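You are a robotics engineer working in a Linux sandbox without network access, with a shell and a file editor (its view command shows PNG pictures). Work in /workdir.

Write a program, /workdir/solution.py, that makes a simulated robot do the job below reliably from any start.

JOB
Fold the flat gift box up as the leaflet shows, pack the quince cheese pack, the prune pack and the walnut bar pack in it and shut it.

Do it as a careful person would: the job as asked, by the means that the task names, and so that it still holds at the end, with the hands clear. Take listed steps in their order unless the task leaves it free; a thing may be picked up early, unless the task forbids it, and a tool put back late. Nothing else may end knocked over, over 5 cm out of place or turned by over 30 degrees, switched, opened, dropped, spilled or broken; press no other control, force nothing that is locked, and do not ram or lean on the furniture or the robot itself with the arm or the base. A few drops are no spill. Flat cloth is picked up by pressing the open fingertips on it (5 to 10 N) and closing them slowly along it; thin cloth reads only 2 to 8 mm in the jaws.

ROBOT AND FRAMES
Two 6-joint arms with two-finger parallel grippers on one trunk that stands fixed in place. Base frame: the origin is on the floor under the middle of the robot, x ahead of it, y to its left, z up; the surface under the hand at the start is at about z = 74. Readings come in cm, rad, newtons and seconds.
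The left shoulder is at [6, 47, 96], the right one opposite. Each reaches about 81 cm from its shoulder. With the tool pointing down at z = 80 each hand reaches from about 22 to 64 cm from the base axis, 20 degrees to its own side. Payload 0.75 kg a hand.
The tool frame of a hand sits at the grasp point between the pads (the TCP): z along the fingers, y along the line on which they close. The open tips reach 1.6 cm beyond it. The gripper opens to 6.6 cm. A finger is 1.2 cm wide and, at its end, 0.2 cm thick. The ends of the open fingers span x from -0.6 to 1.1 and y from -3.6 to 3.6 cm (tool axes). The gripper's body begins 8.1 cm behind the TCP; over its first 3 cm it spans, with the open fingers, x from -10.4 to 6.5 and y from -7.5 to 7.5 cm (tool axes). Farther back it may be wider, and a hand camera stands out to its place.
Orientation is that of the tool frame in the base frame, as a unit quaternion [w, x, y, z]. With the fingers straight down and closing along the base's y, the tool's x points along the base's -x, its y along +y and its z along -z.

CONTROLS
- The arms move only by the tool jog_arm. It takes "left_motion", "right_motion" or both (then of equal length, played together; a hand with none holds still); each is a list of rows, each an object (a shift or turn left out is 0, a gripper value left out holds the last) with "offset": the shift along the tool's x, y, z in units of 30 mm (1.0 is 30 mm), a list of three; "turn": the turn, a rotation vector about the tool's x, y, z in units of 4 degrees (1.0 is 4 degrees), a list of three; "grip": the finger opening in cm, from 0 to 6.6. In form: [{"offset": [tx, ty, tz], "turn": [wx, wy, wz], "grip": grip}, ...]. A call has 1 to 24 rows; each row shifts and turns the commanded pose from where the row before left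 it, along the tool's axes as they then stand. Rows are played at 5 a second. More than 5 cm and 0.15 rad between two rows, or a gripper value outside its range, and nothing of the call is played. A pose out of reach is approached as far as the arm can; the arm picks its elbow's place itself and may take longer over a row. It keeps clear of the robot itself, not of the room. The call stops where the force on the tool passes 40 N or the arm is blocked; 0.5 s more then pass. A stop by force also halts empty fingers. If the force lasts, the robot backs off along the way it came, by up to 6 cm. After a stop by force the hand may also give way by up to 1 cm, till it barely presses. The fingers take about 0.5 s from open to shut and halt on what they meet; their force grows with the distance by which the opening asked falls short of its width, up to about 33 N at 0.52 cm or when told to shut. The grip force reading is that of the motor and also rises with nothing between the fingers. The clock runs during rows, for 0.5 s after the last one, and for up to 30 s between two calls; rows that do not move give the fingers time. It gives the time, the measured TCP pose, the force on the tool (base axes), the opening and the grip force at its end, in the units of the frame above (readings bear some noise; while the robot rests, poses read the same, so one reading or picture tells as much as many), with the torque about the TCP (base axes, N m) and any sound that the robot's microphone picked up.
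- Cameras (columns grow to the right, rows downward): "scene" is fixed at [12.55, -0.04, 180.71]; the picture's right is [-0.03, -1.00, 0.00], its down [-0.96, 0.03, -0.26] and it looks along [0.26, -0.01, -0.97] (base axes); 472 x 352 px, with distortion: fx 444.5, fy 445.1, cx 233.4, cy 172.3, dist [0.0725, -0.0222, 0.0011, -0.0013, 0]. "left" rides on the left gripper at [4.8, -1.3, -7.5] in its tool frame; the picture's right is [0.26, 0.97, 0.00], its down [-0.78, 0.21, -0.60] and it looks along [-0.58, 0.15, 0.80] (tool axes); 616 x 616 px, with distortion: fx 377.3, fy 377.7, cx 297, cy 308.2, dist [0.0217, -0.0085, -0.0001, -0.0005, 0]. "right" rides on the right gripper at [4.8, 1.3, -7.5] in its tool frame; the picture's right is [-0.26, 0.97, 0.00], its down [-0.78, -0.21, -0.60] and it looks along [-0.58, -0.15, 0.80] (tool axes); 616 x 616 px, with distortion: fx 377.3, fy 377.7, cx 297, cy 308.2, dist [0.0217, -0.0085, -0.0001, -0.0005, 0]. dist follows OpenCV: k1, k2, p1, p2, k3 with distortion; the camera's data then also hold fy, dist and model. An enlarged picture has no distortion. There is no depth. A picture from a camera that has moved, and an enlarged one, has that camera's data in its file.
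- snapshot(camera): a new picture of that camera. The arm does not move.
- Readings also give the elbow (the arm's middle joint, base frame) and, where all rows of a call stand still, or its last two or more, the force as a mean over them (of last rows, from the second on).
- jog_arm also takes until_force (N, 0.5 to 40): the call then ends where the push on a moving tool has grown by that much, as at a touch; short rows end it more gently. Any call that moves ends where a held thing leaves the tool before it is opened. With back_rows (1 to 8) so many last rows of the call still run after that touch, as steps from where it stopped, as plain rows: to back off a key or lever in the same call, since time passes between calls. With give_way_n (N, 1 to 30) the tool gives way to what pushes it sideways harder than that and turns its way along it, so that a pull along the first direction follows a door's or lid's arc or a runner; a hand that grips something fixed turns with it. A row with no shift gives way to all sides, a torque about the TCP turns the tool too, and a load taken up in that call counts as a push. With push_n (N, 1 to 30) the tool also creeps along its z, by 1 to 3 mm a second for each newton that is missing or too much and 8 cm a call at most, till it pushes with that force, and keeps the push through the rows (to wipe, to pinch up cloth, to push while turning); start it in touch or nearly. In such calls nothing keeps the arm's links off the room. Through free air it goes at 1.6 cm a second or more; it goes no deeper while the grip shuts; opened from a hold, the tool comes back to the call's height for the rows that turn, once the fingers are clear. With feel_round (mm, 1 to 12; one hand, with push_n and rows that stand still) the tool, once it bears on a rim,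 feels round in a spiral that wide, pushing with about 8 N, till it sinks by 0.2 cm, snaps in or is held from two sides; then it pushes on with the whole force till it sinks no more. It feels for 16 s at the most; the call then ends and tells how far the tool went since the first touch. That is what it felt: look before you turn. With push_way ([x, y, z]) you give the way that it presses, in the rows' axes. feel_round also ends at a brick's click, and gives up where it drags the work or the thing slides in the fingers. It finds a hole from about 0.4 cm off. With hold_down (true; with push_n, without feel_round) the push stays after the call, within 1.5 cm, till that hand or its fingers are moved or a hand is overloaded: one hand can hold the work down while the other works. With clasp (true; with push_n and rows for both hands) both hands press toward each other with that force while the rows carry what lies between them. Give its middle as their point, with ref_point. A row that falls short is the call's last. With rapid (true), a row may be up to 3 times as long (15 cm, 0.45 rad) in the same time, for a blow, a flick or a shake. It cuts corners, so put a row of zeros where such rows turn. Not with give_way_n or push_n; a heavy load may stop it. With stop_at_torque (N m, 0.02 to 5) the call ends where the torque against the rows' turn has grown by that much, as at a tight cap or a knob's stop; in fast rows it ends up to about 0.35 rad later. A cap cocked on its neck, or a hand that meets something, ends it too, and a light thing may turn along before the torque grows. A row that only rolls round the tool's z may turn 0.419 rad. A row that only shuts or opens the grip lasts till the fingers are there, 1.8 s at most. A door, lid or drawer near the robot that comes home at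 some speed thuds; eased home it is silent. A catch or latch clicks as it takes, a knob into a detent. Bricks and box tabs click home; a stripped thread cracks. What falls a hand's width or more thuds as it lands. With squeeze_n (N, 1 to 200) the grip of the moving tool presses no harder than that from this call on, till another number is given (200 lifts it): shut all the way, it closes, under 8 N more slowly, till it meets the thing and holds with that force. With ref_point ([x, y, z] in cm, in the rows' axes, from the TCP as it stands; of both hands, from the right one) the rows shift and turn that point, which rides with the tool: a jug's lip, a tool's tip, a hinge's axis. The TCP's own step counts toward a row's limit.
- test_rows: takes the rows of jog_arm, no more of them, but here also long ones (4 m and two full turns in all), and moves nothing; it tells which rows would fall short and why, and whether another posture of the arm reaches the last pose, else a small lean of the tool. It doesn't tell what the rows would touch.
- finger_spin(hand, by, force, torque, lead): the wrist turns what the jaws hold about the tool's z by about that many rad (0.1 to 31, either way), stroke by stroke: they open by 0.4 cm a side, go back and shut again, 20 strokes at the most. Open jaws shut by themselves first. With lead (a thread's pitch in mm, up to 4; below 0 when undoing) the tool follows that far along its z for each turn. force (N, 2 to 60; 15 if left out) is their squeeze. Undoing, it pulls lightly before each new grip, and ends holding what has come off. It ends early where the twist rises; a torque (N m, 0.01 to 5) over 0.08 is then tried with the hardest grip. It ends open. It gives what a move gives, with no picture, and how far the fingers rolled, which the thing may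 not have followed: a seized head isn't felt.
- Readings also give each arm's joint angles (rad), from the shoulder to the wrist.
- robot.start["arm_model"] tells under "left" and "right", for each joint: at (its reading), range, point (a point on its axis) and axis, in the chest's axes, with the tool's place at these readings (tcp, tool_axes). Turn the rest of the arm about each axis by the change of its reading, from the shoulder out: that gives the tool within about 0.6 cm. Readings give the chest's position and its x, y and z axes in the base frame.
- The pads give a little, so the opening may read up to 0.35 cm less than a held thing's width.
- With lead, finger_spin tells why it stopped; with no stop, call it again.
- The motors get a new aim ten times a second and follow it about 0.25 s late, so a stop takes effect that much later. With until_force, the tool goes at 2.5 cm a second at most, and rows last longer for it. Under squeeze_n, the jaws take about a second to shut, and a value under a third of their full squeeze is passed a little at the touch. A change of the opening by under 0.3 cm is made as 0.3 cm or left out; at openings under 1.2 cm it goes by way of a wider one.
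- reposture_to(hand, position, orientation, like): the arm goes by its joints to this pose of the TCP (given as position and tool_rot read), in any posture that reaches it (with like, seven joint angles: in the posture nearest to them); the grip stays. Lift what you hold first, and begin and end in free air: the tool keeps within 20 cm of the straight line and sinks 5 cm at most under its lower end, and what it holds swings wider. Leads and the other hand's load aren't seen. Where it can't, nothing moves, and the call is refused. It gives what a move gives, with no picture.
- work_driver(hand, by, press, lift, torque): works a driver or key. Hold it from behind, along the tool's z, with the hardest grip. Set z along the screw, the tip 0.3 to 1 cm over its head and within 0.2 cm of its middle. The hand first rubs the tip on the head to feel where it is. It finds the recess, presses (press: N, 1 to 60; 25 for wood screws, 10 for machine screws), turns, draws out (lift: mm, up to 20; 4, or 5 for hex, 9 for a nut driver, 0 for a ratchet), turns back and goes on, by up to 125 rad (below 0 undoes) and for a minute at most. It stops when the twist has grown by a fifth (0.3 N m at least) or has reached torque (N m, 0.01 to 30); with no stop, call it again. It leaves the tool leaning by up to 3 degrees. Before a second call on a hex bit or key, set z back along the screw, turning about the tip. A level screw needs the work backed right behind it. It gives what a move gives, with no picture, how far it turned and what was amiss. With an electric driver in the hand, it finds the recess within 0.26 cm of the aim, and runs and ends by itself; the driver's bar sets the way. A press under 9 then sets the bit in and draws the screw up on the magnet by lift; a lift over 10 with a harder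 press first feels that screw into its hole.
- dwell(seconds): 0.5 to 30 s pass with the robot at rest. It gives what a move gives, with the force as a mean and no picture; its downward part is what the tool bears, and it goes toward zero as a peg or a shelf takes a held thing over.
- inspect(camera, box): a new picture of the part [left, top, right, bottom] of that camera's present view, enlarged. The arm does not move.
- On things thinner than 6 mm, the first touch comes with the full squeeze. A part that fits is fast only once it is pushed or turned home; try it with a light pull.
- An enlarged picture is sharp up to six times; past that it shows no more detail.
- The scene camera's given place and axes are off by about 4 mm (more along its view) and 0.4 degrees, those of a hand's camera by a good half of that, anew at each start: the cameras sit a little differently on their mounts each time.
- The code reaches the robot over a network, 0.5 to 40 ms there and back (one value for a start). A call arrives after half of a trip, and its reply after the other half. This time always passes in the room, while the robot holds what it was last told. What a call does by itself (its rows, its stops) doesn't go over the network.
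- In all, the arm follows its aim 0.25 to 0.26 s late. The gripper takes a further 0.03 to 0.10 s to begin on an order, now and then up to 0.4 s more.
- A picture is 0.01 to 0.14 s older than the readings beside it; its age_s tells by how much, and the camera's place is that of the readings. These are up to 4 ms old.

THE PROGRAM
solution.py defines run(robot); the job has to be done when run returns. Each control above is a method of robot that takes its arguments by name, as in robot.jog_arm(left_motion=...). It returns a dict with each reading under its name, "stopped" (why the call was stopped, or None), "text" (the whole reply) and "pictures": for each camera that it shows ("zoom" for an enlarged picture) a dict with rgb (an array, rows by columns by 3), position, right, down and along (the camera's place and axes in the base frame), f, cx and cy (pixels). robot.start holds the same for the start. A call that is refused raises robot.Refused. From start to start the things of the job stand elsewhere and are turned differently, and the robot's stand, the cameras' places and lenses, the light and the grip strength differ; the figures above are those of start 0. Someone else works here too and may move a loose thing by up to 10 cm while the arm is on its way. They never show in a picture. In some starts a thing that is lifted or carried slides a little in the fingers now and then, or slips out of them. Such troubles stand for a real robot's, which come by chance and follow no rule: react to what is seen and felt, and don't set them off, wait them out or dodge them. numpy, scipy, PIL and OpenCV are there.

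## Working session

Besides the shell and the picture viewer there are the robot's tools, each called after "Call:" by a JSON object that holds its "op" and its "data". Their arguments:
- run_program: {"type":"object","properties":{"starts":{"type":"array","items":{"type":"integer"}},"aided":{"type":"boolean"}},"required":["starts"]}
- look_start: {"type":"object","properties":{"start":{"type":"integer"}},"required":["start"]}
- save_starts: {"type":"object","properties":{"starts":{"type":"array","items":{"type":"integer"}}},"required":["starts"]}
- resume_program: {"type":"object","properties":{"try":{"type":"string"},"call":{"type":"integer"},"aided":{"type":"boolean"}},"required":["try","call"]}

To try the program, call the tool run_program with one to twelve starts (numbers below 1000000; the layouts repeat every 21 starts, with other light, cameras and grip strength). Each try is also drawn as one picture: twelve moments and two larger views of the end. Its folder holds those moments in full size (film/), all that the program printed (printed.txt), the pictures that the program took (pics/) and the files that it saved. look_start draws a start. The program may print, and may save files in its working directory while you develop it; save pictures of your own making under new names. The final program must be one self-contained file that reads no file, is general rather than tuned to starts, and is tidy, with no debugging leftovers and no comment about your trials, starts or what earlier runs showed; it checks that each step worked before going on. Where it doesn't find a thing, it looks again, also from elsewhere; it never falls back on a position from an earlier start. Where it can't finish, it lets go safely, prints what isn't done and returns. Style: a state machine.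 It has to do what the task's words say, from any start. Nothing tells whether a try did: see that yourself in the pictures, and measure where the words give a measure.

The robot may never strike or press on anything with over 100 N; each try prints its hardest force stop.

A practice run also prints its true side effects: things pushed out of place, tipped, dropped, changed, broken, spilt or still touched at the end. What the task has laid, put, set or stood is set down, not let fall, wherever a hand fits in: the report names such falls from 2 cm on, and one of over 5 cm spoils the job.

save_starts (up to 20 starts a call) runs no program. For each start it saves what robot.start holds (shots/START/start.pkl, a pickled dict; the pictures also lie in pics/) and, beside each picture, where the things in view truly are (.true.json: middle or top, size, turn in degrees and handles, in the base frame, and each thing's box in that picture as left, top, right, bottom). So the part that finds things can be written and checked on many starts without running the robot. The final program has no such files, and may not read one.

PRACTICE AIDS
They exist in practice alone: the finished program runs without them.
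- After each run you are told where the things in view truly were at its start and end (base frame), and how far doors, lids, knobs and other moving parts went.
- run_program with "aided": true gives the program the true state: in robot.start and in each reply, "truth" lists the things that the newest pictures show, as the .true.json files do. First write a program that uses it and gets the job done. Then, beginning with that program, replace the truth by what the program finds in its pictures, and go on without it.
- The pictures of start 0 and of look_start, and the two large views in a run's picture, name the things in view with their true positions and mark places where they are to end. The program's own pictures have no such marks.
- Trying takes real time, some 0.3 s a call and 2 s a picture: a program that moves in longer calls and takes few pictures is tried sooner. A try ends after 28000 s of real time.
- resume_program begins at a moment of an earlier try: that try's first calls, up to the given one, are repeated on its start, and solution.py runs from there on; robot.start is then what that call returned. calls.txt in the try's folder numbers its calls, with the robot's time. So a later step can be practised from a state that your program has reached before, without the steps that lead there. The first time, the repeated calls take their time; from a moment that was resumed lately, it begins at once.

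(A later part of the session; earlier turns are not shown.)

Call:
{"op": "run_program", "data": {"starts": [4,6,7,9,10,11,1,8], "aided": true}}

```text
start 4: the program ran to its end; ended at 407 s after 292 calls; force stops 1, the hardest at 41 N; side effects: none; picture: runs/048_start4/film.png
truly, at the start (base frame, cm): flat gift box middle [33.0, 15.4, 74.1], turned -26.0 degrees; quince cheese pack middle [25.8, -31.3, 75.1], turned 14.0 degrees; flat gift box inside top [33.1, 15.6, 74.3], turned -26.0 degrees; prune pack middle [28.7, -18.6, 75.1], turned -90.0 degrees; walnut bar pack middle [42.6, -15.8, 75.0], turned -29.0 degrees; flat gift box front wall middle [27.8, 4.9, 74.1], turned to -0.0 degrees (shut 90.0, open 0.0); flat gift box right side middle [43.1, 10.5, 74.1], turned to 0.0 degrees (shut 90.0, open 0.0); flat gift box right front ear middle [37.9, -0.1, 74.1], turned to -0.0 degrees (shut 90.0, open 0.0); flat gift box wall top middle [26.5, 2.3, 74.1], turned to -0.0 degrees (shut 90.0, open 0.0); flat gift box inner wall middle [25.3, -0.2, 74.1], turned to 0.0 degrees (shut 90.0, open 0.0); flat gift box left side middle [22.9, 20.4, 74.1], turned to 0.0 degrees (shut 90.0, open 0.0); flat gift box left front ear middle [17.8, 9.8, 74.1], turned to -0.0 degrees (shut 90.0, open 0.0); flat gift box back wall middle [38.2, 25.9, 74.1], turned to -0.0 degrees (shut 90.0, open 0.0); flat gift box right back ear middle [48.2, 20.9, 74.1], turned to 0.0 degrees (shut 90.0, open 0.0); flat gift box left back ear middle [28.1, 30.8, 74.1], turned to 0.0 degrees (shut 90.0, open 0.0); flat gift box lid middle [43.1, 36.0, 74.1], turned to 0.0 degrees (shut 90.0, open 0.0)
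truly, at the end (base frame, cm): flat gift box middle [32.8, 8.8, 74.1], turned 11.0 degrees; quince cheese pack middle [25.8, -31.3, 75.1], turned 14.0 degrees; flat gift box inside top [32.8, 9.0, 74.3], turned 11.0 degrees; prune pack middle [34.8, -28.7, 75.1], turned -92.0 degrees; walnut bar pack middle [44.8, -29.1, 75.0], turned -29.0 degrees; flat gift box lid flap middle [26.5, 41.9, 74.2], turned to 0.2 degrees (shut 90.0, open 0.0); flat gift box lid middle [28.5, 31.3, 74.2], turned to -0.0 degrees (shut 90.0, open 0.0); flat gift box right lid wing middle [38.4, 33.6, 74.2], turned to 0.3 degrees (shut 90.0, open 0.0); flat gift box left lid wing middle [18.4, 29.7, 74.2], turned to 0.2 degrees (shut 90.0, open 0.0); flat gift box back wall middle [30.6, 20.3, 74.2], turned to 0.0 degrees (shut 90.0, open 0.0); flat gift box right back ear middle [41.6, 22.4, 74.2], turned to 0.3 degrees (shut 90.0, open 0.0); flat gift box left back ear middle [19.6, 18.2, 74.2], turned to 0.1 degrees (shut 90.0, open 0.0); flat gift box right side middle [43.9, 11.0, 74.2], turned to 0.2 degrees (shut 90.0, open 0.0); flat gift box left side middle [21.8, 6.7, 74.2], turned to 0.2 degrees (shut 90.0, open 0.0)
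truly, parts that move: flat gift box front wall turns from 90 (shut) to 0 (open) degrees: -0 at the start, -0 to 0.9 on the way, 0.8 at the end; flat gift box right side turns from 90 (shut) to 0 (open) degrees: 0 at the start, 0 to 13.1 on the way, 0.2 at the end; flat gift box right front ear turns from 90 (shut) to 0 (open) degrees: -0 at the start, -0 to -0 on the way, -0 at the end; flat gift box wall top turns from 90 (shut) to 0 (open) degrees: -0 at the start, -0 to 0.1 on the way, 0.1 at the end; flat gift box inner wall turns from 90 (shut) to 0 (open) degrees: 0 at the start, 0 to 0.1 on the way, 0.1 at the end; flat gift box left side turns from 90 (shut) to 0 (open) degrees: 0 at the start, 0 to 0.2 on the way, 0.2 at the end; flat gift box left front ear turns from 90 (shut) to 0 (open) degrees: -0 at the start, -0 to -0 on the way, 0 at the end; flat gift box back wall turns from 90 (shut) to 0 (open) degrees: -0 at the start, -0 to 0.2 on the way, 0 at the end

start 6: the program ran to its end; ended at 404 s after 290 calls; force stops 0; side effects: none; picture: runs/048_start6/film.png
truly, at the start (base frame, cm): flat gift box middle [40.5, 8.1, 74.1], turned -19.0 degrees; quince cheese pack middle [38.3, -21.9, 75.1], turned 1.0 degrees; flat gift box inside top [40.5, 8.2, 74.3], turned -19.0 degrees; prune pack middle [40.8, -35.4, 75.1], turned 69.0 degrees; walnut bar pack middle [52.0, -18.3, 75.0], turned -28.0 degrees; flat gift box left side middle [29.9, 11.8, 74.1], turned to 0.0 degrees (shut 90.0, open 0.0); flat gift box front wall middle [36.6, -3.0, 74.1], turned to -0.0 degrees (shut 90.0, open 0.0); flat gift box left front ear middle [26.1, 0.6, 74.1], turned to -0.0 degrees (shut 90.0, open 0.0); flat gift box wall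 top middle [35.7, -5.7, 74.1], turned to -0.0 degrees (shut 90.0, open 0.0); flat gift box left back ear middle [33.7, 22.8, 74.1], turned to 0.0 degrees (shut 90.0, open 0.0); flat gift box back wall middle [44.3, 19.2, 74.1], turned to -0.0 degrees (shut 90.0, open 0.0); flat gift box inner wall middle [34.8, -8.4, 74.1], turned to 0.0 degrees (shut 90.0, open 0.0); flat gift box right side middle [51.1, 4.4, 74.1], turned to 0.0 degrees (shut 90.0, open 0.0); flat gift box right front ear middle [47.2, -6.7, 74.1], turned to -0.0 degrees (shut 90.0, open 0.0); flat gift box right back ear middle [54.9, 15.4, 74.1], turned to 0.0 degrees (shut 90.0, open 0.0); flat gift box lid middle [48.0, 29.7, 74.1], turned to 0.0 degrees (shut 90.0, open 0.0)
truly, at the end (base frame, cm): flat gift box middle [32.5, 8.5, 74.1], turned 9.0 degrees; quince cheese pack middle [33.7, -27.5, 75.1], turned 1.0 degrees; flat gift box inside top [32.5, 8.7, 74.3], turned 9.0 degrees; prune pack middle [40.8, -35.4, 75.1], turned 69.0 degrees; walnut bar pack middle [51.2, -29.0, 75.0], turned -27.0 degrees; flat gift box lid flap middle [27.1, 41.8, 74.2], turned to 0.1 degrees (shut 90.0, open 0.0); flat gift box lid middle [28.8, 31.2, 74.2], turned to -0.1 degrees (shut 90.0, open 0.0); flat gift box right lid wing middle [38.8, 33.1, 74.2], turned to 0.6 degrees (shut 90.0, open 0.0); flat gift box left lid wing middle [18.7, 29.9, 74.2], turned to 0.3 degrees (shut 90.0, open 0.0); flat gift box back wall middle [30.6, 20.1, 74.2], turned to 0.1 degrees (shut 90.0, open 0.0); flat gift box right back ear middle [41.7, 21.9, 74.2], turned to 0.1 degrees (shut 90.0, open 0.0); flat gift box left back ear middle [19.6, 18.3, 74.2], turned to 0.3 degrees (shut 90.0, open 0.0); flat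 gift box inner wall middle [35.3, -8.6, 74.8], turned to 2.3 degrees (shut 90.0, open 0.0); flat gift box right side middle [43.6, 10.3, 74.2], turned to 0.1 degrees (shut 90.0, open 0.0); flat gift box left side middle [21.4, 6.7, 74.2], turned to 0.3 degrees (shut 90.0, open 0.0); flat gift box wall top middle [34.8, -5.9, 74.2], turned to 10.5 degrees (shut 90.0, open 0.0)
truly, parts that move: flat gift box left side turns from 90 (shut) to 0 (open) degrees: 0 at the start, 0 to 0.3 on the way, 0.3 at the end; flat gift box front wall turns from 90 (shut) to 0 (open) degrees: -0 at the start, -0 to 14.6 on the way, 0 at the end; flat gift box left front ear turns from 90 (shut) to 0 (open) degrees: -0 at the start, -0 to -0 on the way, 0 at the end; flat gift box wall top turns from 90 (shut) to 0 (open) degrees: -0 at the start, -0 to 29.4 on the way, 10.5 at the end; flat gift box left back ear turns from 90 (shut) to 0 (open) degrees: 0 at the start, 0 to 0.3 on the way, 0.3 at the end; flat gift box back wall turns from 90 (shut) to 0 (open) degrees: -0 at the start, -0.1 to 0.1 on the way, 0.1 at the end; flat gift box inner wall turns from 90 (shut) to 0 (open) degrees: 0 at the start, 0 to 14.7 on the way, 2.3 at the end; flat gift box right side turns from 90 (shut) to 0 (open) degrees: 0 at the start, 0 to 14.1 on the way, 0.1 at the end

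start 7: the program ran to its end; ended at 50 s after 31 calls; force stops 1, the hardest at 45 N; side effects: sweet quince is still touched; picture: runs/048_start7/film.png
truly, at the start (base frame, cm): flat gift box middle [26.2, 8.6, 74.1], turned -11.0 degrees; quince cheese pack middle [26.8, -17.3, 75.1], turned 14.0 degrees; flat gift box inside top [26.3, 8.8, 74.3], turned -11.0 degrees; prune pack middle [30.2, -28.1, 75.1], turned -146.0 degrees; walnut bar pack middle [44.7, -28.8, 75.0], turned -144.0 degrees; flat gift box right side middle [37.3, 6.5, 74.1], turned to 0.0 degrees (shut 90.0, open 0.0); flat gift box right back ear middle [39.4, 18.0, 74.1], turned to 0.0 degrees (shut 90.0, open 0.0); flat gift box right front ear middle [35.0, -5.0, 74.1], turned to -0.0 degrees (shut 90.0, open 0.0); flat gift box back wall middle [28.4, 20.1, 74.1], turned to -0.0 degrees (shut 90.0, open 0.0); flat gift box front wall middle [24.0, -2.9, 74.1], turned to -0.0 degrees (shut 90.0, open 0.0); flat gift box wall top middle [23.5, -5.7, 74.1], turned to -0.0 degrees (shut 90.0, open 0.0); flat gift box left side middle [15.2, 10.7, 74.1], turned to 0.0 degrees (shut 90.0, open 0.0); flat gift box inner wall middle [23.0, -8.5, 74.1], turned to 0.0 degrees (shut 90.0, open 0.0); flat gift box left back ear middle [17.4, 22.2, 74.1], turned to 0.0 degrees (shut 90.0, open 0.0); box leaflet middle [62.3, 19.7, 87.3], turned -73.0 degrees; flat gift box right lid wing middle [40.6, 29.6, 74.1], turned to 0.0 degrees (shut 90.0, open 0.0)
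truly, at the end (base frame, cm): flat gift box middle [26.2, 8.6, 74.1], turned -11.0 degrees; quince cheese pack middle [24.4, -23.0, 75.1], turned 24.0 degrees; flat gift box inside top [26.3, 8.8, 74.3], turned -11.0 degrees; prune pack middle [30.2, -28.1, 75.1], turned -146.0 degrees; walnut bar pack middle [44.7, -28.8, 75.0], turned -144.0 degrees; flat gift box inner wall middle [23.0, -8.5, 74.1], turned to 0.0 degrees (shut 90.0, open 0.0); flat gift box wall top middle [23.5, -5.7, 74.1], turned to -0.0 degrees (shut 90.0, open 0.0); flat gift box front wall middle [24.0, -2.9, 74.1], turned to -0.0 degrees (shut 90.0, open 0.0); flat gift box right front ear middle [35.0, -5.0, 74.1], turned to -0.0 degrees (shut 90.0, open 0.0); flat gift box left front ear middle [13.0, -0.8, 74.1], turned to -0.0 degrees (shut 90.0, open 0.0); flat gift box right side middle [37.3, 6.5, 74.1], turned to 0.0 degrees (shut 90.0, open 0.0); flat gift box lid flap middle [32.5, 41.7, 74.1], turned to 0.0 degrees (shut 90.0, open 0.0); flat gift box lid middle [30.5, 31.1, 74.1], turned to 0.0 degrees (shut 90.0, open 0.0); flat gift box left side middle [15.2, 10.7, 74.1], turned to 0.0 degrees (shut 90.0, open 0.0); flat gift box left lid wing middle [20.6, 33.4, 74.1], turned to 0.0 degrees (shut 90.0, open 0.0); flat gift box right lid wing middle [40.6, 29.6, 74.1], turned to 0.0 degrees (shut 90.0, open 0.0)
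truly, parts that move: flat gift box right side turns from 90 (shut) to 0 (open) degrees: 0 at the start, 0 to 0 on the way, 0 at the end; flat gift box right back ear turns from 90 (shut) to 0 (open) degrees: 0 at the start, 0 to 0 on the way, 0 at the end; flat gift box right front ear turns from 90 (shut) to 0 (open) degrees: -0 at the start, -0 to -0 on the way, -0 at the end; flat gift box back wall turns from 90 (shut) to 0 (open) degrees: -0 at the start, -0 to -0 on the way, -0 at the end; flat gift box front wall turns from 90 (shut) to 0 (open) degrees: -0 at the start, -0 to -0 on the way, -0 at the end; flat gift box wall top turns from 90 (shut) to 0 (open) degrees: -0 at the start, -0 to -0 on the way, -0 at the end; flat gift box left side turns from 90 (shut) to 0 (open) degrees: 0 at the start, 0 to 0 on the way, 0 at the end; flat gift box inner wall turns from 90 (shut) to 0 (open) degrees: 0 at the start, 0 to 0 on the way, 0 at the end

start 9: the program ran to its end; ended at 405 s after 289 calls; force stops 0; side effects: none; picture: runs/048_start9/film.png
truly, at the start (base frame, cm): flat gift box middle [46.2, 8.3, 74.1], turned -14.0 degrees; quince cheese pack middle [35.4, -18.5, 75.1], turned -65.0 degrees; flat gift box inside top [46.2, 8.5, 74.3], turned -14.0 degrees; prune pack middle [41.1, -34.3, 75.1], turned -165.0 degrees; walnut bar pack middle [49.0, -23.1, 75.0], turned 125.0 degrees; flat gift box left side middle [35.3, 11.1, 74.1], turned to 0.0 degrees (shut 90.0, open 0.0); flat gift box left front ear middle [32.4, -0.3, 74.1], turned to -0.0 degrees (shut 90.0, open 0.0); flat gift box left back ear middle [38.2, 22.4, 74.1], turned to 0.0 degrees (shut 90.0, open 0.0); flat gift box front wall middle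 [43.3, -3.1, 74.1], turned to -0.0 degrees (shut 90.0, open 0.0); flat gift box wall top middle [42.6, -5.9, 74.1], turned to -0.0 degrees (shut 90.0, open 0.0); flat gift box back wall middle [49.1, 19.7, 74.1], turned to -0.0 degrees (shut 90.0, open 0.0); flat gift box inner wall middle [41.9, -8.6, 74.1], turned to 0.0 degrees (shut 90.0, open 0.0); flat gift box right side middle [57.1, 5.5, 74.1], turned to 0.0 degrees (shut 90.0, open 0.0); flat gift box right front ear middle [54.1, -5.9, 74.1], turned to -0.0 degrees (shut 90.0, open 0.0); flat gift box left lid wing middle [42.1, 33.4, 74.1], turned to 0.0 degrees (shut 90.0, open 0.0); flat gift box right back ear middle [59.9, 16.8, 74.1], turned to 0.0 degrees (shut 90.0, open 0.0)
truly, at the end (base frame, cm): flat gift box middle [33.1, 8.7, 74.1], turned 8.0 degrees; quince cheese pack middle [32.5, -27.2, 75.1], turned 0.0 degrees; flat gift box inside top [33.1, 8.9, 74.3], turned 8.0 degrees; prune pack middle [41.1, -34.3, 75.1], turned -165.0 degrees; walnut bar pack middle [49.9, -28.7, 75.0], turned 124.0 degrees; flat gift box lid flap middle [28.4, 42.1, 74.2], turned to 0.4 degrees (shut 90.0, open 0.0); flat gift box lid middle [29.9, 31.5, 74.2], turned to -0.2 degrees (shut 90.0, open 0.0); flat gift box right lid wing middle [39.9, 33.2, 74.2], turned to 0.3 degrees (shut 90.0, open 0.0); flat gift box left lid wing middle [19.7, 30.4, 74.2], turned to 0.3 degrees (shut 90.0, open 0.0); flat gift box back wall middle [31.4, 20.4, 74.2], turned to 0.1 degrees (shut 90.0, open 0.0); flat gift box right back ear middle [42.5, 21.9, 74.2], turned to 0.3 degrees (shut 90.0, open 0.0); flat gift box left back ear middle [20.4, 18.7, 74.2], turned to 0.1 degrees (shut 90.0, open 0.0); flat gift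 box inner wall middle [35.5, -8.5, 75.0], turned to 0.9 degrees (shut 90.0, open 0.0); flat gift box right side middle [44.2, 10.3, 74.2], turned to 0.1 degrees (shut 90.0, open 0.0); flat gift box left side middle [22.0, 7.2, 74.2], turned to 0.1 degrees (shut 90.0, open 0.0); flat gift box wall top middle [35.1, -5.7, 74.4], turned to 8.1 degrees (shut 90.0, open 0.0)
truly, parts that move: flat gift box left side turns from 90 (shut) to 0 (open) degrees: 0 at the start, 0 to 0.2 on the way, 0.1 at the end; flat gift box left front ear turns from 90 (shut) to 0 (open) degrees: -0 at the start, -0 to 0.1 on the way, 0 at the end; flat gift box left back ear turns from 90 (shut) to 0 (open) degrees: 0 at the start, 0 to 0.2 on the way, 0.1 at the end; flat gift box front wall turns from 90 (shut) to 0 (open) degrees: -0 at the start, -0 to 16.6 on the way, 2.2 at the end; flat gift box wall top turns from 90 (shut) to 0 (open) degrees: -0 at the start, -0 to 24.8 on the way, 8.1 at the end; flat gift box back wall turns from 90 (shut) to 0 (open) degrees: -0 at the start, -0 to 0.3 on the way, 0.1 at the end; flat gift box inner wall turns from 90 (shut) to 0 (open) degrees: 0 at the start, 0 to 14.2 on the way, 0.9 at the end; flat gift box right side turns from 90 (shut) to 0 (open) degrees: 0 at the start, 0 to 12 on the way, 0.1 at the end

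start 10: the program ran to its end; ended at 395 s after 281 calls; force stops 0; side effects: none; picture: runs/048_start10/film.png
truly, at the start (base frame, cm): flat gift box middle [43.8, -0.8, 74.1], turned 18.0 degrees; quince cheese pack middle [26.1, -21.6, 75.1], turned 92.0 degrees; flat gift box inside top [43.7, -0.6, 74.3], turned 18.0 degrees; prune pack middle [38.3, -33.3, 75.1], turned 83.0 degrees; walnut bar pack middle [52.8, -30.9, 75.0], turned -129.0 degrees; flat gift box left back ear middle [29.5, 6.9, 74.1], turned to 0.0 degrees (shut 90.0, open 0.0); flat gift box left side middle [33.1, -4.2, 74.1], turned to 0.0 degrees (shut 90.0, open 0.0); flat gift box left front ear middle [36.7, -15.4, 74.1], turned to -0.0 degrees (shut 90.0, open 0.0); flat gift box back wall middle [40.2, 10.4, 74.1], turned to -0.0 degrees (shut 90.0, open 0.0); flat gift box left lid wing middle [26.9, 18.2, 74.1], turned to 0.0 degrees (shut 90.0, open 0.0); flat gift box inner wall middle [49.1, -17.4, 74.1], turned to 0.0 degrees (shut 90.0, open 0.0); flat gift box wall top middle [48.2, -14.7, 74.1], turned to -0.0 degrees (shut 90.0, open 0.0); flat gift box lid middle [36.7, 21.0, 74.1], turned to 0.0 degrees (shut 90.0, open 0.0); flat gift box front wall middle [47.4, -12.0, 74.1], turned to -0.0 degrees (shut 90.0, open 0.0); flat gift box right back ear middle [50.8, 13.8, 74.1], turned to 0.0 degrees (shut 90.0, open 0.0); flat gift box right side middle [54.4, 2.7, 74.1], turned to 0.0 degrees (shut 90.0, open 0.0)
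truly, at the end (base frame, cm): flat gift box middle [32.9, 8.6, 74.1], turned 11.0 degrees; quince cheese pack middle [28.9, -29.0, 75.1], turned 92.0 degrees; flat gift box inside top [32.9, 8.8, 74.3], turned 11.0 degrees; prune pack middle [38.3, -33.3, 75.1], turned 83.0 degrees; walnut bar pack middle [52.8, -30.9, 75.0], turned -129.0 degrees; flat gift box lid flap middle [26.6, 41.7, 74.2], turned to 0.3 degrees (shut 90.0, open 0.0); flat gift box lid middle [28.6, 31.1, 74.2], turned to -0.1 degrees (shut 90.0, open 0.0); flat gift box right lid wing middle [38.5, 33.4, 74.2], turned to 0.4 degrees (shut 90.0, open 0.0); flat gift box left lid wing middle [18.5, 29.5, 74.2], turned to 0.3 degrees (shut 90.0, open 0.0); flat gift box back wall middle [30.7, 20.1, 74.2], turned to 0.0 degrees (shut 90.0, open 0.0); flat gift box right back ear middle [41.7, 22.2, 74.2], turned to 0.2 degrees (shut 90.0, open 0.0); flat gift box left back ear middle [19.7, 18.0, 74.2], turned to 0.1 degrees (shut 90.0, open 0.0); flat gift box right side middle [43.9, 10.7, 74.2], turned to 0.1 degrees (shut 90.0, open 0.0); flat gift box left side middle [21.9, 6.5, 74.2], turned to 0.2 degrees (shut 90.0, open 0.0)
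truly, parts that move: flat gift box left back ear turns from 90 (shut) to 0 (open) degrees: 0 at the start, 0 to 0.1 on the way, 0.1 at the end; flat gift box left side turns from 90 (shut) to 0 (open) degrees: 0 at the start, 0 to 0.2 on the way, 0.2 at the end; flat gift box left front ear turns from 90 (shut) to 0 (open) degrees: -0 at the start, -0 to 0.1 on the way, 0 at the end; flat gift box back wall turns from 90 (shut) to 0 (open) degrees: -0 at the start, -0.1 to 0.1 on the way, 0 at the end; flat gift box left lid wing turns from 90 (shut) to 0 (open) degrees: 0 at the start, 0 to 0.4 on the way, 0.3 at the end; flat gift box inner wall turns from 90 (shut) to 0 (open) degrees: 0 at the start, 0 to 14.3 on the way, 0.9 at the end; flat gift box wall top turns from 90 (shut) to 0 (open) degrees: -0 at the start, -0 to 24.5 on the way, 8.1 at the end; flat gift box lid turns from 90 (shut) to 0 (open) degrees: 0 at the start, -0.1 to 0.1 on the way, -0.1 at the end

start 11: the program ran to its end; ended at 396 s after 287 calls; force stops 1, the hardest at 40 N; side effects: none; picture: runs/048_start11/film.png
truly, at the start (base frame, cm): flat gift box middle [35.4, 10.3, 74.1], turned -28.0 degrees; quince cheese pack middle [26.6, -18.5, 75.1], turned -26.0 degrees; flat gift box inside top [35.5, 10.4, 74.3], turned -28.0 degrees; prune pack middle [56.6, -30.6, 75.1], turned 46.0 degrees; walnut bar pack middle [43.4, -16.1, 75.0], turned 82.0 degrees; flat gift box front wall middle [29.9, -0.1, 74.1], turned to -0.0 degrees (shut 90.0, open 0.0); flat gift box wall top middle [28.6, -2.6, 74.1], turned to -0.0 degrees (shut 90.0, open 0.0); flat gift box right side middle [45.3, 5.0, 74.1], turned to 0.0 degrees (shut 90.0, open 0.0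); flat gift box right front ear middle [39.8, -5.3, 74.1], turned to -0.0 degrees (shut 90.0, open 0.0); flat gift box inner wall middle [27.2, -5.1, 74.1], turned to 0.0 degrees (shut 90.0, open 0.0); flat gift box left side middle [25.5, 15.6, 74.1], turned to -0.0 degrees (shut 90.0, open 0.0); flat gift box left front ear middle [20.0, 5.2, 74.1], turned to -0.0 degrees (shut 90.0, open 0.0); flat gift box back wall middle [41.0, 20.6, 74.1], turned to -0.0 degrees (shut 90.0, open 0.0); flat gift box right back ear middle [50.8, 15.3, 74.1], turned to 0.0 degrees (shut 90.0, open 0.0); flat gift box left back ear middle [31.0, 25.9, 74.1], turned to 0.0 degrees (shut 90.0, open 0.0); flat gift box lid middle [46.2, 30.5, 74.1], turned to 0.0 degrees (shut 90.0, open 0.0)
truly, at the end (base frame, cm): flat gift box middle [33.6, 9.0, 74.1], turned 7.0 degrees; quince cheese pack middle [28.9, -29.3, 75.1], turned -25.0 degrees; flat gift box inside top [33.6, 9.1, 74.3], turned 7.0 degrees; prune pack middle [56.6, -30.6, 75.1], turned 46.0 degrees; walnut bar pack middle [42.5, -29.5, 75.0], turned 82.0 degrees; flat gift box lid flap middle [29.2, 42.3, 74.2], turned to 0.3 degrees (shut 90.0, open 0.0); flat gift box lid middle [30.6, 31.7, 74.1], turned to -0.0 degrees (shut 90.0, open 0.0); flat gift box right lid wing middle [40.7, 33.4, 74.2], turned to 0.3 degrees (shut 90.0, open 0.0); flat gift box left lid wing middle [20.5, 30.7, 74.2], turned to 0.3 degrees (shut 90.0, open 0.0); flat gift box back wall middle [32.1, 20.6, 74.1], turned to 0.0 degrees (shut 90.0, open 0.0); flat gift box right back ear middle [43.2, 22.0, 74.4], turned to 0.2 degrees (shut 90.0, open 0.0); flat gift box left back ear middle [21.0, 19.1, 74.2], turned to 0.1 degrees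 (shut 90.0, open 0.0); flat gift box inner wall middle [35.9, -8.3, 74.2], turned to -0.3 degrees (shut 90.0, open 0.0); flat gift box right side middle [44.7, 10.4, 74.3], turned to 4.5 degrees (shut 90.0, open 0.0); flat gift box left side middle [22.5, 7.5, 74.2], turned to 0.3 degrees (shut 90.0, open 0.0); flat gift box wall top middle [35.5, -5.5, 74.2], turned to -0.4 degrees (shut 90.0, open 0.0)
truly, parts that move: flat gift box front wall turns from 90 (shut) to 0 (open) degrees: -0 at the start, -0 to 3.2 on the way, 0.4 at the end; flat gift box wall top turns from 90 (shut) to 0 (open) degrees: -0 at the start, -0.5 to 13.5 on the way, -0.4 at the end; flat gift box right side turns from 90 (shut) to 0 (open) degrees: 0 at the start, 0 to 12.2 on the way, 4.5 at the end; flat gift box right front ear turns from 90 (shut) to 0 (open) degrees: -0 at the start, -0 to -0 on the way, -0 at the end; flat gift box inner wall turns from 90 (shut) to 0 (open) degrees: 0 at the start, -0.3 to 13.6 on the way, -0.3 at the end; flat gift box left side turns from 90 (shut) to 0 (open) degrees: -0 at the start, -0 to 0.3 on the way, 0.3 at the end; flat gift box left front ear turns from 90 (shut) to 0 (open) degrees: -0 at the start, -0 to -0 on the way, 0 at the end; flat gift box back wall turns from 90 (shut) to 0 (open) degrees: -0 at the start, -0.1 to 0.2 on the way, 0 at the end

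start 1: the program ran to its end; ended at 52 s after 31 calls; force stops 0; side effects: none; picture: runs/048_start1/film.png
truly, at the start (base frame, cm): flat gift box middle [32.6, 11.4, 74.1], turned -22.0 degrees; quince cheese pack middle [25.2, -10.7, 75.1], turned -13.0 degrees; flat gift box inside top [32.7, 11.5, 74.3], turned -22.0 degrees; prune pack middle [47.1, -12.9, 75.1], turned -25.0 degrees; walnut bar pack middle [43.2, -27.1, 75.0], turned 34.0 degrees; flat gift box right side middle [43.0, 7.1, 74.1], turned to 0.0 degrees (shut 90.0, open 0.0); flat gift box front wall middle [28.2, 0.5, 74.1], turned to -0.0 degrees (shut 90.0, open 0.0); flat gift box back wall middle [37.1, 22.2, 74.1], turned to -0.0 degrees (shut 90.0, open 0.0); flat gift box left side middle [22.3, 15.6, 74.1], turned to 0.0 degrees (shut 90.0, open 0.0); flat gift box wall top middle [27.1, -2.2, 74.1], turned to -0.0 degrees (shut 90.0, open 0.0); flat gift box right front ear middle [38.5, -3.8, 74.1], turned to -0.0 degrees (shut 90.0, open 0.0); flat gift box right back ear middle [47.4, 17.9, 74.1], turned to 0.0 degrees (shut 90.0, open 0.0); flat gift box left front ear middle [17.8, 4.8, 74.1], turned to -0.0 degrees (shut 90.0, open 0.0); flat gift box inner wall middle [26.0, -4.8, 74.1], turned to 0.0 degrees (shut 90.0, open 0.0); flat gift box left back ear middle [26.7, 26.4, 74.1], turned to 0.0 degrees (shut 90.0, open 0.0); flat gift box lid middle [41.4, 32.5, 74.1], turned to 0.0 degrees (shut 90.0, open 0.0)
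truly, at the end (base frame, cm): flat gift box middle [32.6, 11.4, 74.1], turned -22.0 degrees; quince cheese pack middle [25.2, -10.7, 75.1], turned -13.0 degrees; flat gift box inside top [32.7, 11.5, 74.3], turned -22.0 degrees; prune pack middle [47.1, -12.9, 75.1], turned -25.0 degrees; walnut bar pack middle [51.1, -24.4, 75.0], turned 30.0 degrees; flat gift box right front ear middle [38.5, -3.8, 74.1], turned to -0.0 degrees (shut 90.0, open 0.0); flat gift box left lid wing middle [32.1, 36.7, 74.1], turned to 0.0 degrees (shut 90.0, open 0.0); flat gift box inner wall middle [26.0, -4.8, 74.1], turned to 0.0 degrees (shut 90.0, open 0.0); flat gift box wall top middle [27.1, -2.2, 74.1], turned to -0.0 degrees (shut 90.0, open 0.0); flat gift box lid middle [41.4, 32.5, 74.1], turned to 0.0 degrees (shut 90.0, open 0.0); flat gift box left back ear middle [26.7, 26.4, 74.1], turned to 0.0 degrees (shut 90.0, open 0.0); flat gift box front wall middle [28.2, 0.5, 74.1], turned to -0.0 degrees (shut 90.0, open 0.0); flat gift box lid flap middle [45.5, 42.5, 74.1], turned to 0.0 degrees (shut 90.0, open 0.0); flat gift box back wall middle [37.1, 22.2, 74.1], turned to -0.0 degrees (shut 90.0, open 0.0); flat gift box right side middle [43.0, 7.1, 74.1], turned to 0.0 degrees (shut 90.0, open 0.0); flat gift box right lid wing middle [50.9, 29.0, 74.1], turned to 0.0 degrees (shut 90.0, open 0.0)
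truly, parts that move: flat gift box right side turns from 90 (shut) to 0 (open) degrees: 0 at the start, 0 to 0 on the way, 0 at the end; flat gift box front wall turns from 90 (shut) to 0 (open) degrees: -0 at the start, -0 to -0 on the way, -0 at the end; flat gift box back wall turns from 90 (shut) to 0 (open) degrees: -0 at the start, -0 to -0 on the way, -0 at the end; flat gift box left side turns from 90 (shut) to 0 (open) degrees: 0 at the start, 0 to 0 on the way, 0 at the end; flat gift box wall top turns from 90 (shut) to 0 (open) degrees: -0 at the start, -0 to -0 on the way, -0 at the end; flat gift box right front ear turns from 90 (shut) to 0 (open) degrees: -0 at the start, -0 to -0 on the way, -0 at the end; flat gift box right back ear turns from 90 (shut) to 0 (open) degrees: 0 at the start, 0 to 0 on the way, 0 at the end; flat gift box left front ear turns from 90 (shut) to 0 (open) degrees: -0 at the start, -0 to -0 on the way, -0 at the end

start 8: the program ran to its end; ended at 388 s after 278 calls; force stops 0; side effects: none; picture: runs/048_start8/film.png
truly, at the start (base frame, cm): flat gift box middle [41.7, 14.9, 74.1], turned 19.0 degrees; quince cheese pack middle [51.5, -31.0, 75.1], turned -104.0 degrees; flat gift box inside top [41.7, 15.0, 74.3], turned 19.0 degrees; prune pack middle [39.8, -31.9, 75.1], turned -149.0 degrees; walnut bar pack middle [44.9, -17.0, 75.0], turned 144.0 degrees; flat gift box left side middle [31.1, 11.3, 74.1], turned to 0.0 degrees (shut 90.0, open 0.0); flat gift box left front ear middle [34.9, 0.2, 74.1], turned to -0.0 degrees (shut 90.0, open 0.0); flat gift box front wall middle [45.5, 3.8, 74.1], turned to -0.0 degrees (shut 90.0, open 0.0); flat gift box left back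 ear middle [27.4, 22.3, 74.1], turned to 0.0 degrees (shut 90.0, open 0.0); flat gift box wall top middle [46.4, 1.0, 74.1], turned to -0.0 degrees (shut 90.0, open 0.0); flat gift box back wall middle [38.0, 26.0, 74.1], turned to -0.0 degrees (shut 90.0, open 0.0); flat gift box inner wall middle [47.3, -1.7, 74.1], turned to 0.0 degrees (shut 90.0, open 0.0); flat gift box right side middle [52.4, 18.5, 74.1], turned to 0.0 degrees (shut 90.0, open 0.0); flat gift box right front ear middle [56.1, 7.3, 74.1], turned to -0.0 degrees (shut 90.0, open 0.0); flat gift box right back ear middle [48.6, 29.5, 74.1], turned to 0.0 degrees (shut 90.0, open 0.0); flat gift box left lid wing middle [24.6, 33.6, 74.1], turned to 0.0 degrees (shut 90.0, open 0.0)
truly, at the end (base frame, cm): flat gift box middle [34.7, 9.1, 74.1], turned 10.0 degrees; quince cheese pack middle [51.5, -31.0, 75.1], turned -104.0 degrees; flat gift box inside top [34.6, 9.2, 74.3], turned 10.0 degrees; prune pack middle [39.8, -31.9, 75.1], turned -149.0 degrees; walnut bar pack middle [29.2, -28.8, 75.0], turned 145.0 degrees; flat gift box lid flap middle [29.0, 42.2, 74.2], turned to 0.2 degrees (shut 90.0, open 0.0); flat gift box lid middle [30.8, 31.7, 74.2], turned to -0.0 degrees (shut 90.0, open 0.0); flat gift box right lid wing middle [40.8, 33.7, 74.2], turned to 0.1 degrees (shut 90.0, open 0.0); flat gift box left lid wing middle [20.7, 30.3, 74.2], turned to 0.1 degrees (shut 90.0, open 0.0); flat gift box back wall middle [32.7, 20.6, 74.2], turned to 0.0 degrees (shut 90.0, open 0.0); flat gift box right back ear middle [43.8, 22.4, 74.2], turned to 0.1 degrees (shut 90.0, open 0.0); flat gift box left back ear middle [21.7, 18.7, 74.2], turned to 0.1 degrees (shut 90.0, open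 0.0); flat gift box inner wall middle [37.6, -8.1, 74.9], turned to 1.0 degrees (shut 90.0, open 0.0); flat gift box right side middle [45.7, 10.9, 74.2], turned to 0.1 degrees (shut 90.0, open 0.0); flat gift box left side middle [23.6, 7.2, 74.2], turned to 0.2 degrees (shut 90.0, open 0.0)
truly, parts that move: flat gift box left side turns from 90 (shut) to 0 (open) degrees: 0 at the start, 0 to 0.2 on the way, 0.2 at the end; flat gift box left front ear turns from 90 (shut) to 0 (open) degrees: -0 at the start, -0 to 0.1 on the way, 0 at the end; flat gift box front wall turns from 90 (shut) to 0 (open) degrees: -0 at the start, -0 to 13.6 on the way, 0.1 at the end; flat gift box left back ear turns from 90 (shut) to 0 (open) degrees: 0 at the start, 0 to 0.1 on the way, 0.1 at the end; flat gift box wall top turns from 90 (shut) to 0 (open) degrees: -0 at the start, -0 to 31.1 on the way, 11.7 at the end; flat gift box back wall turns from 90 (shut) to 0 (open) degrees: -0 at the start, -0 to 0.1 on the way, 0 at the end; flat gift box inner wall turns from 90 (shut) to 0 (open) degrees: 0 at the start, 0 to 14 on the way, 1 at the end; flat gift box right side turns from 90 (shut) to 0 (open) degrees: 0 at the start, -0.1 to 13.2 on the way, 0.1 at the end
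```

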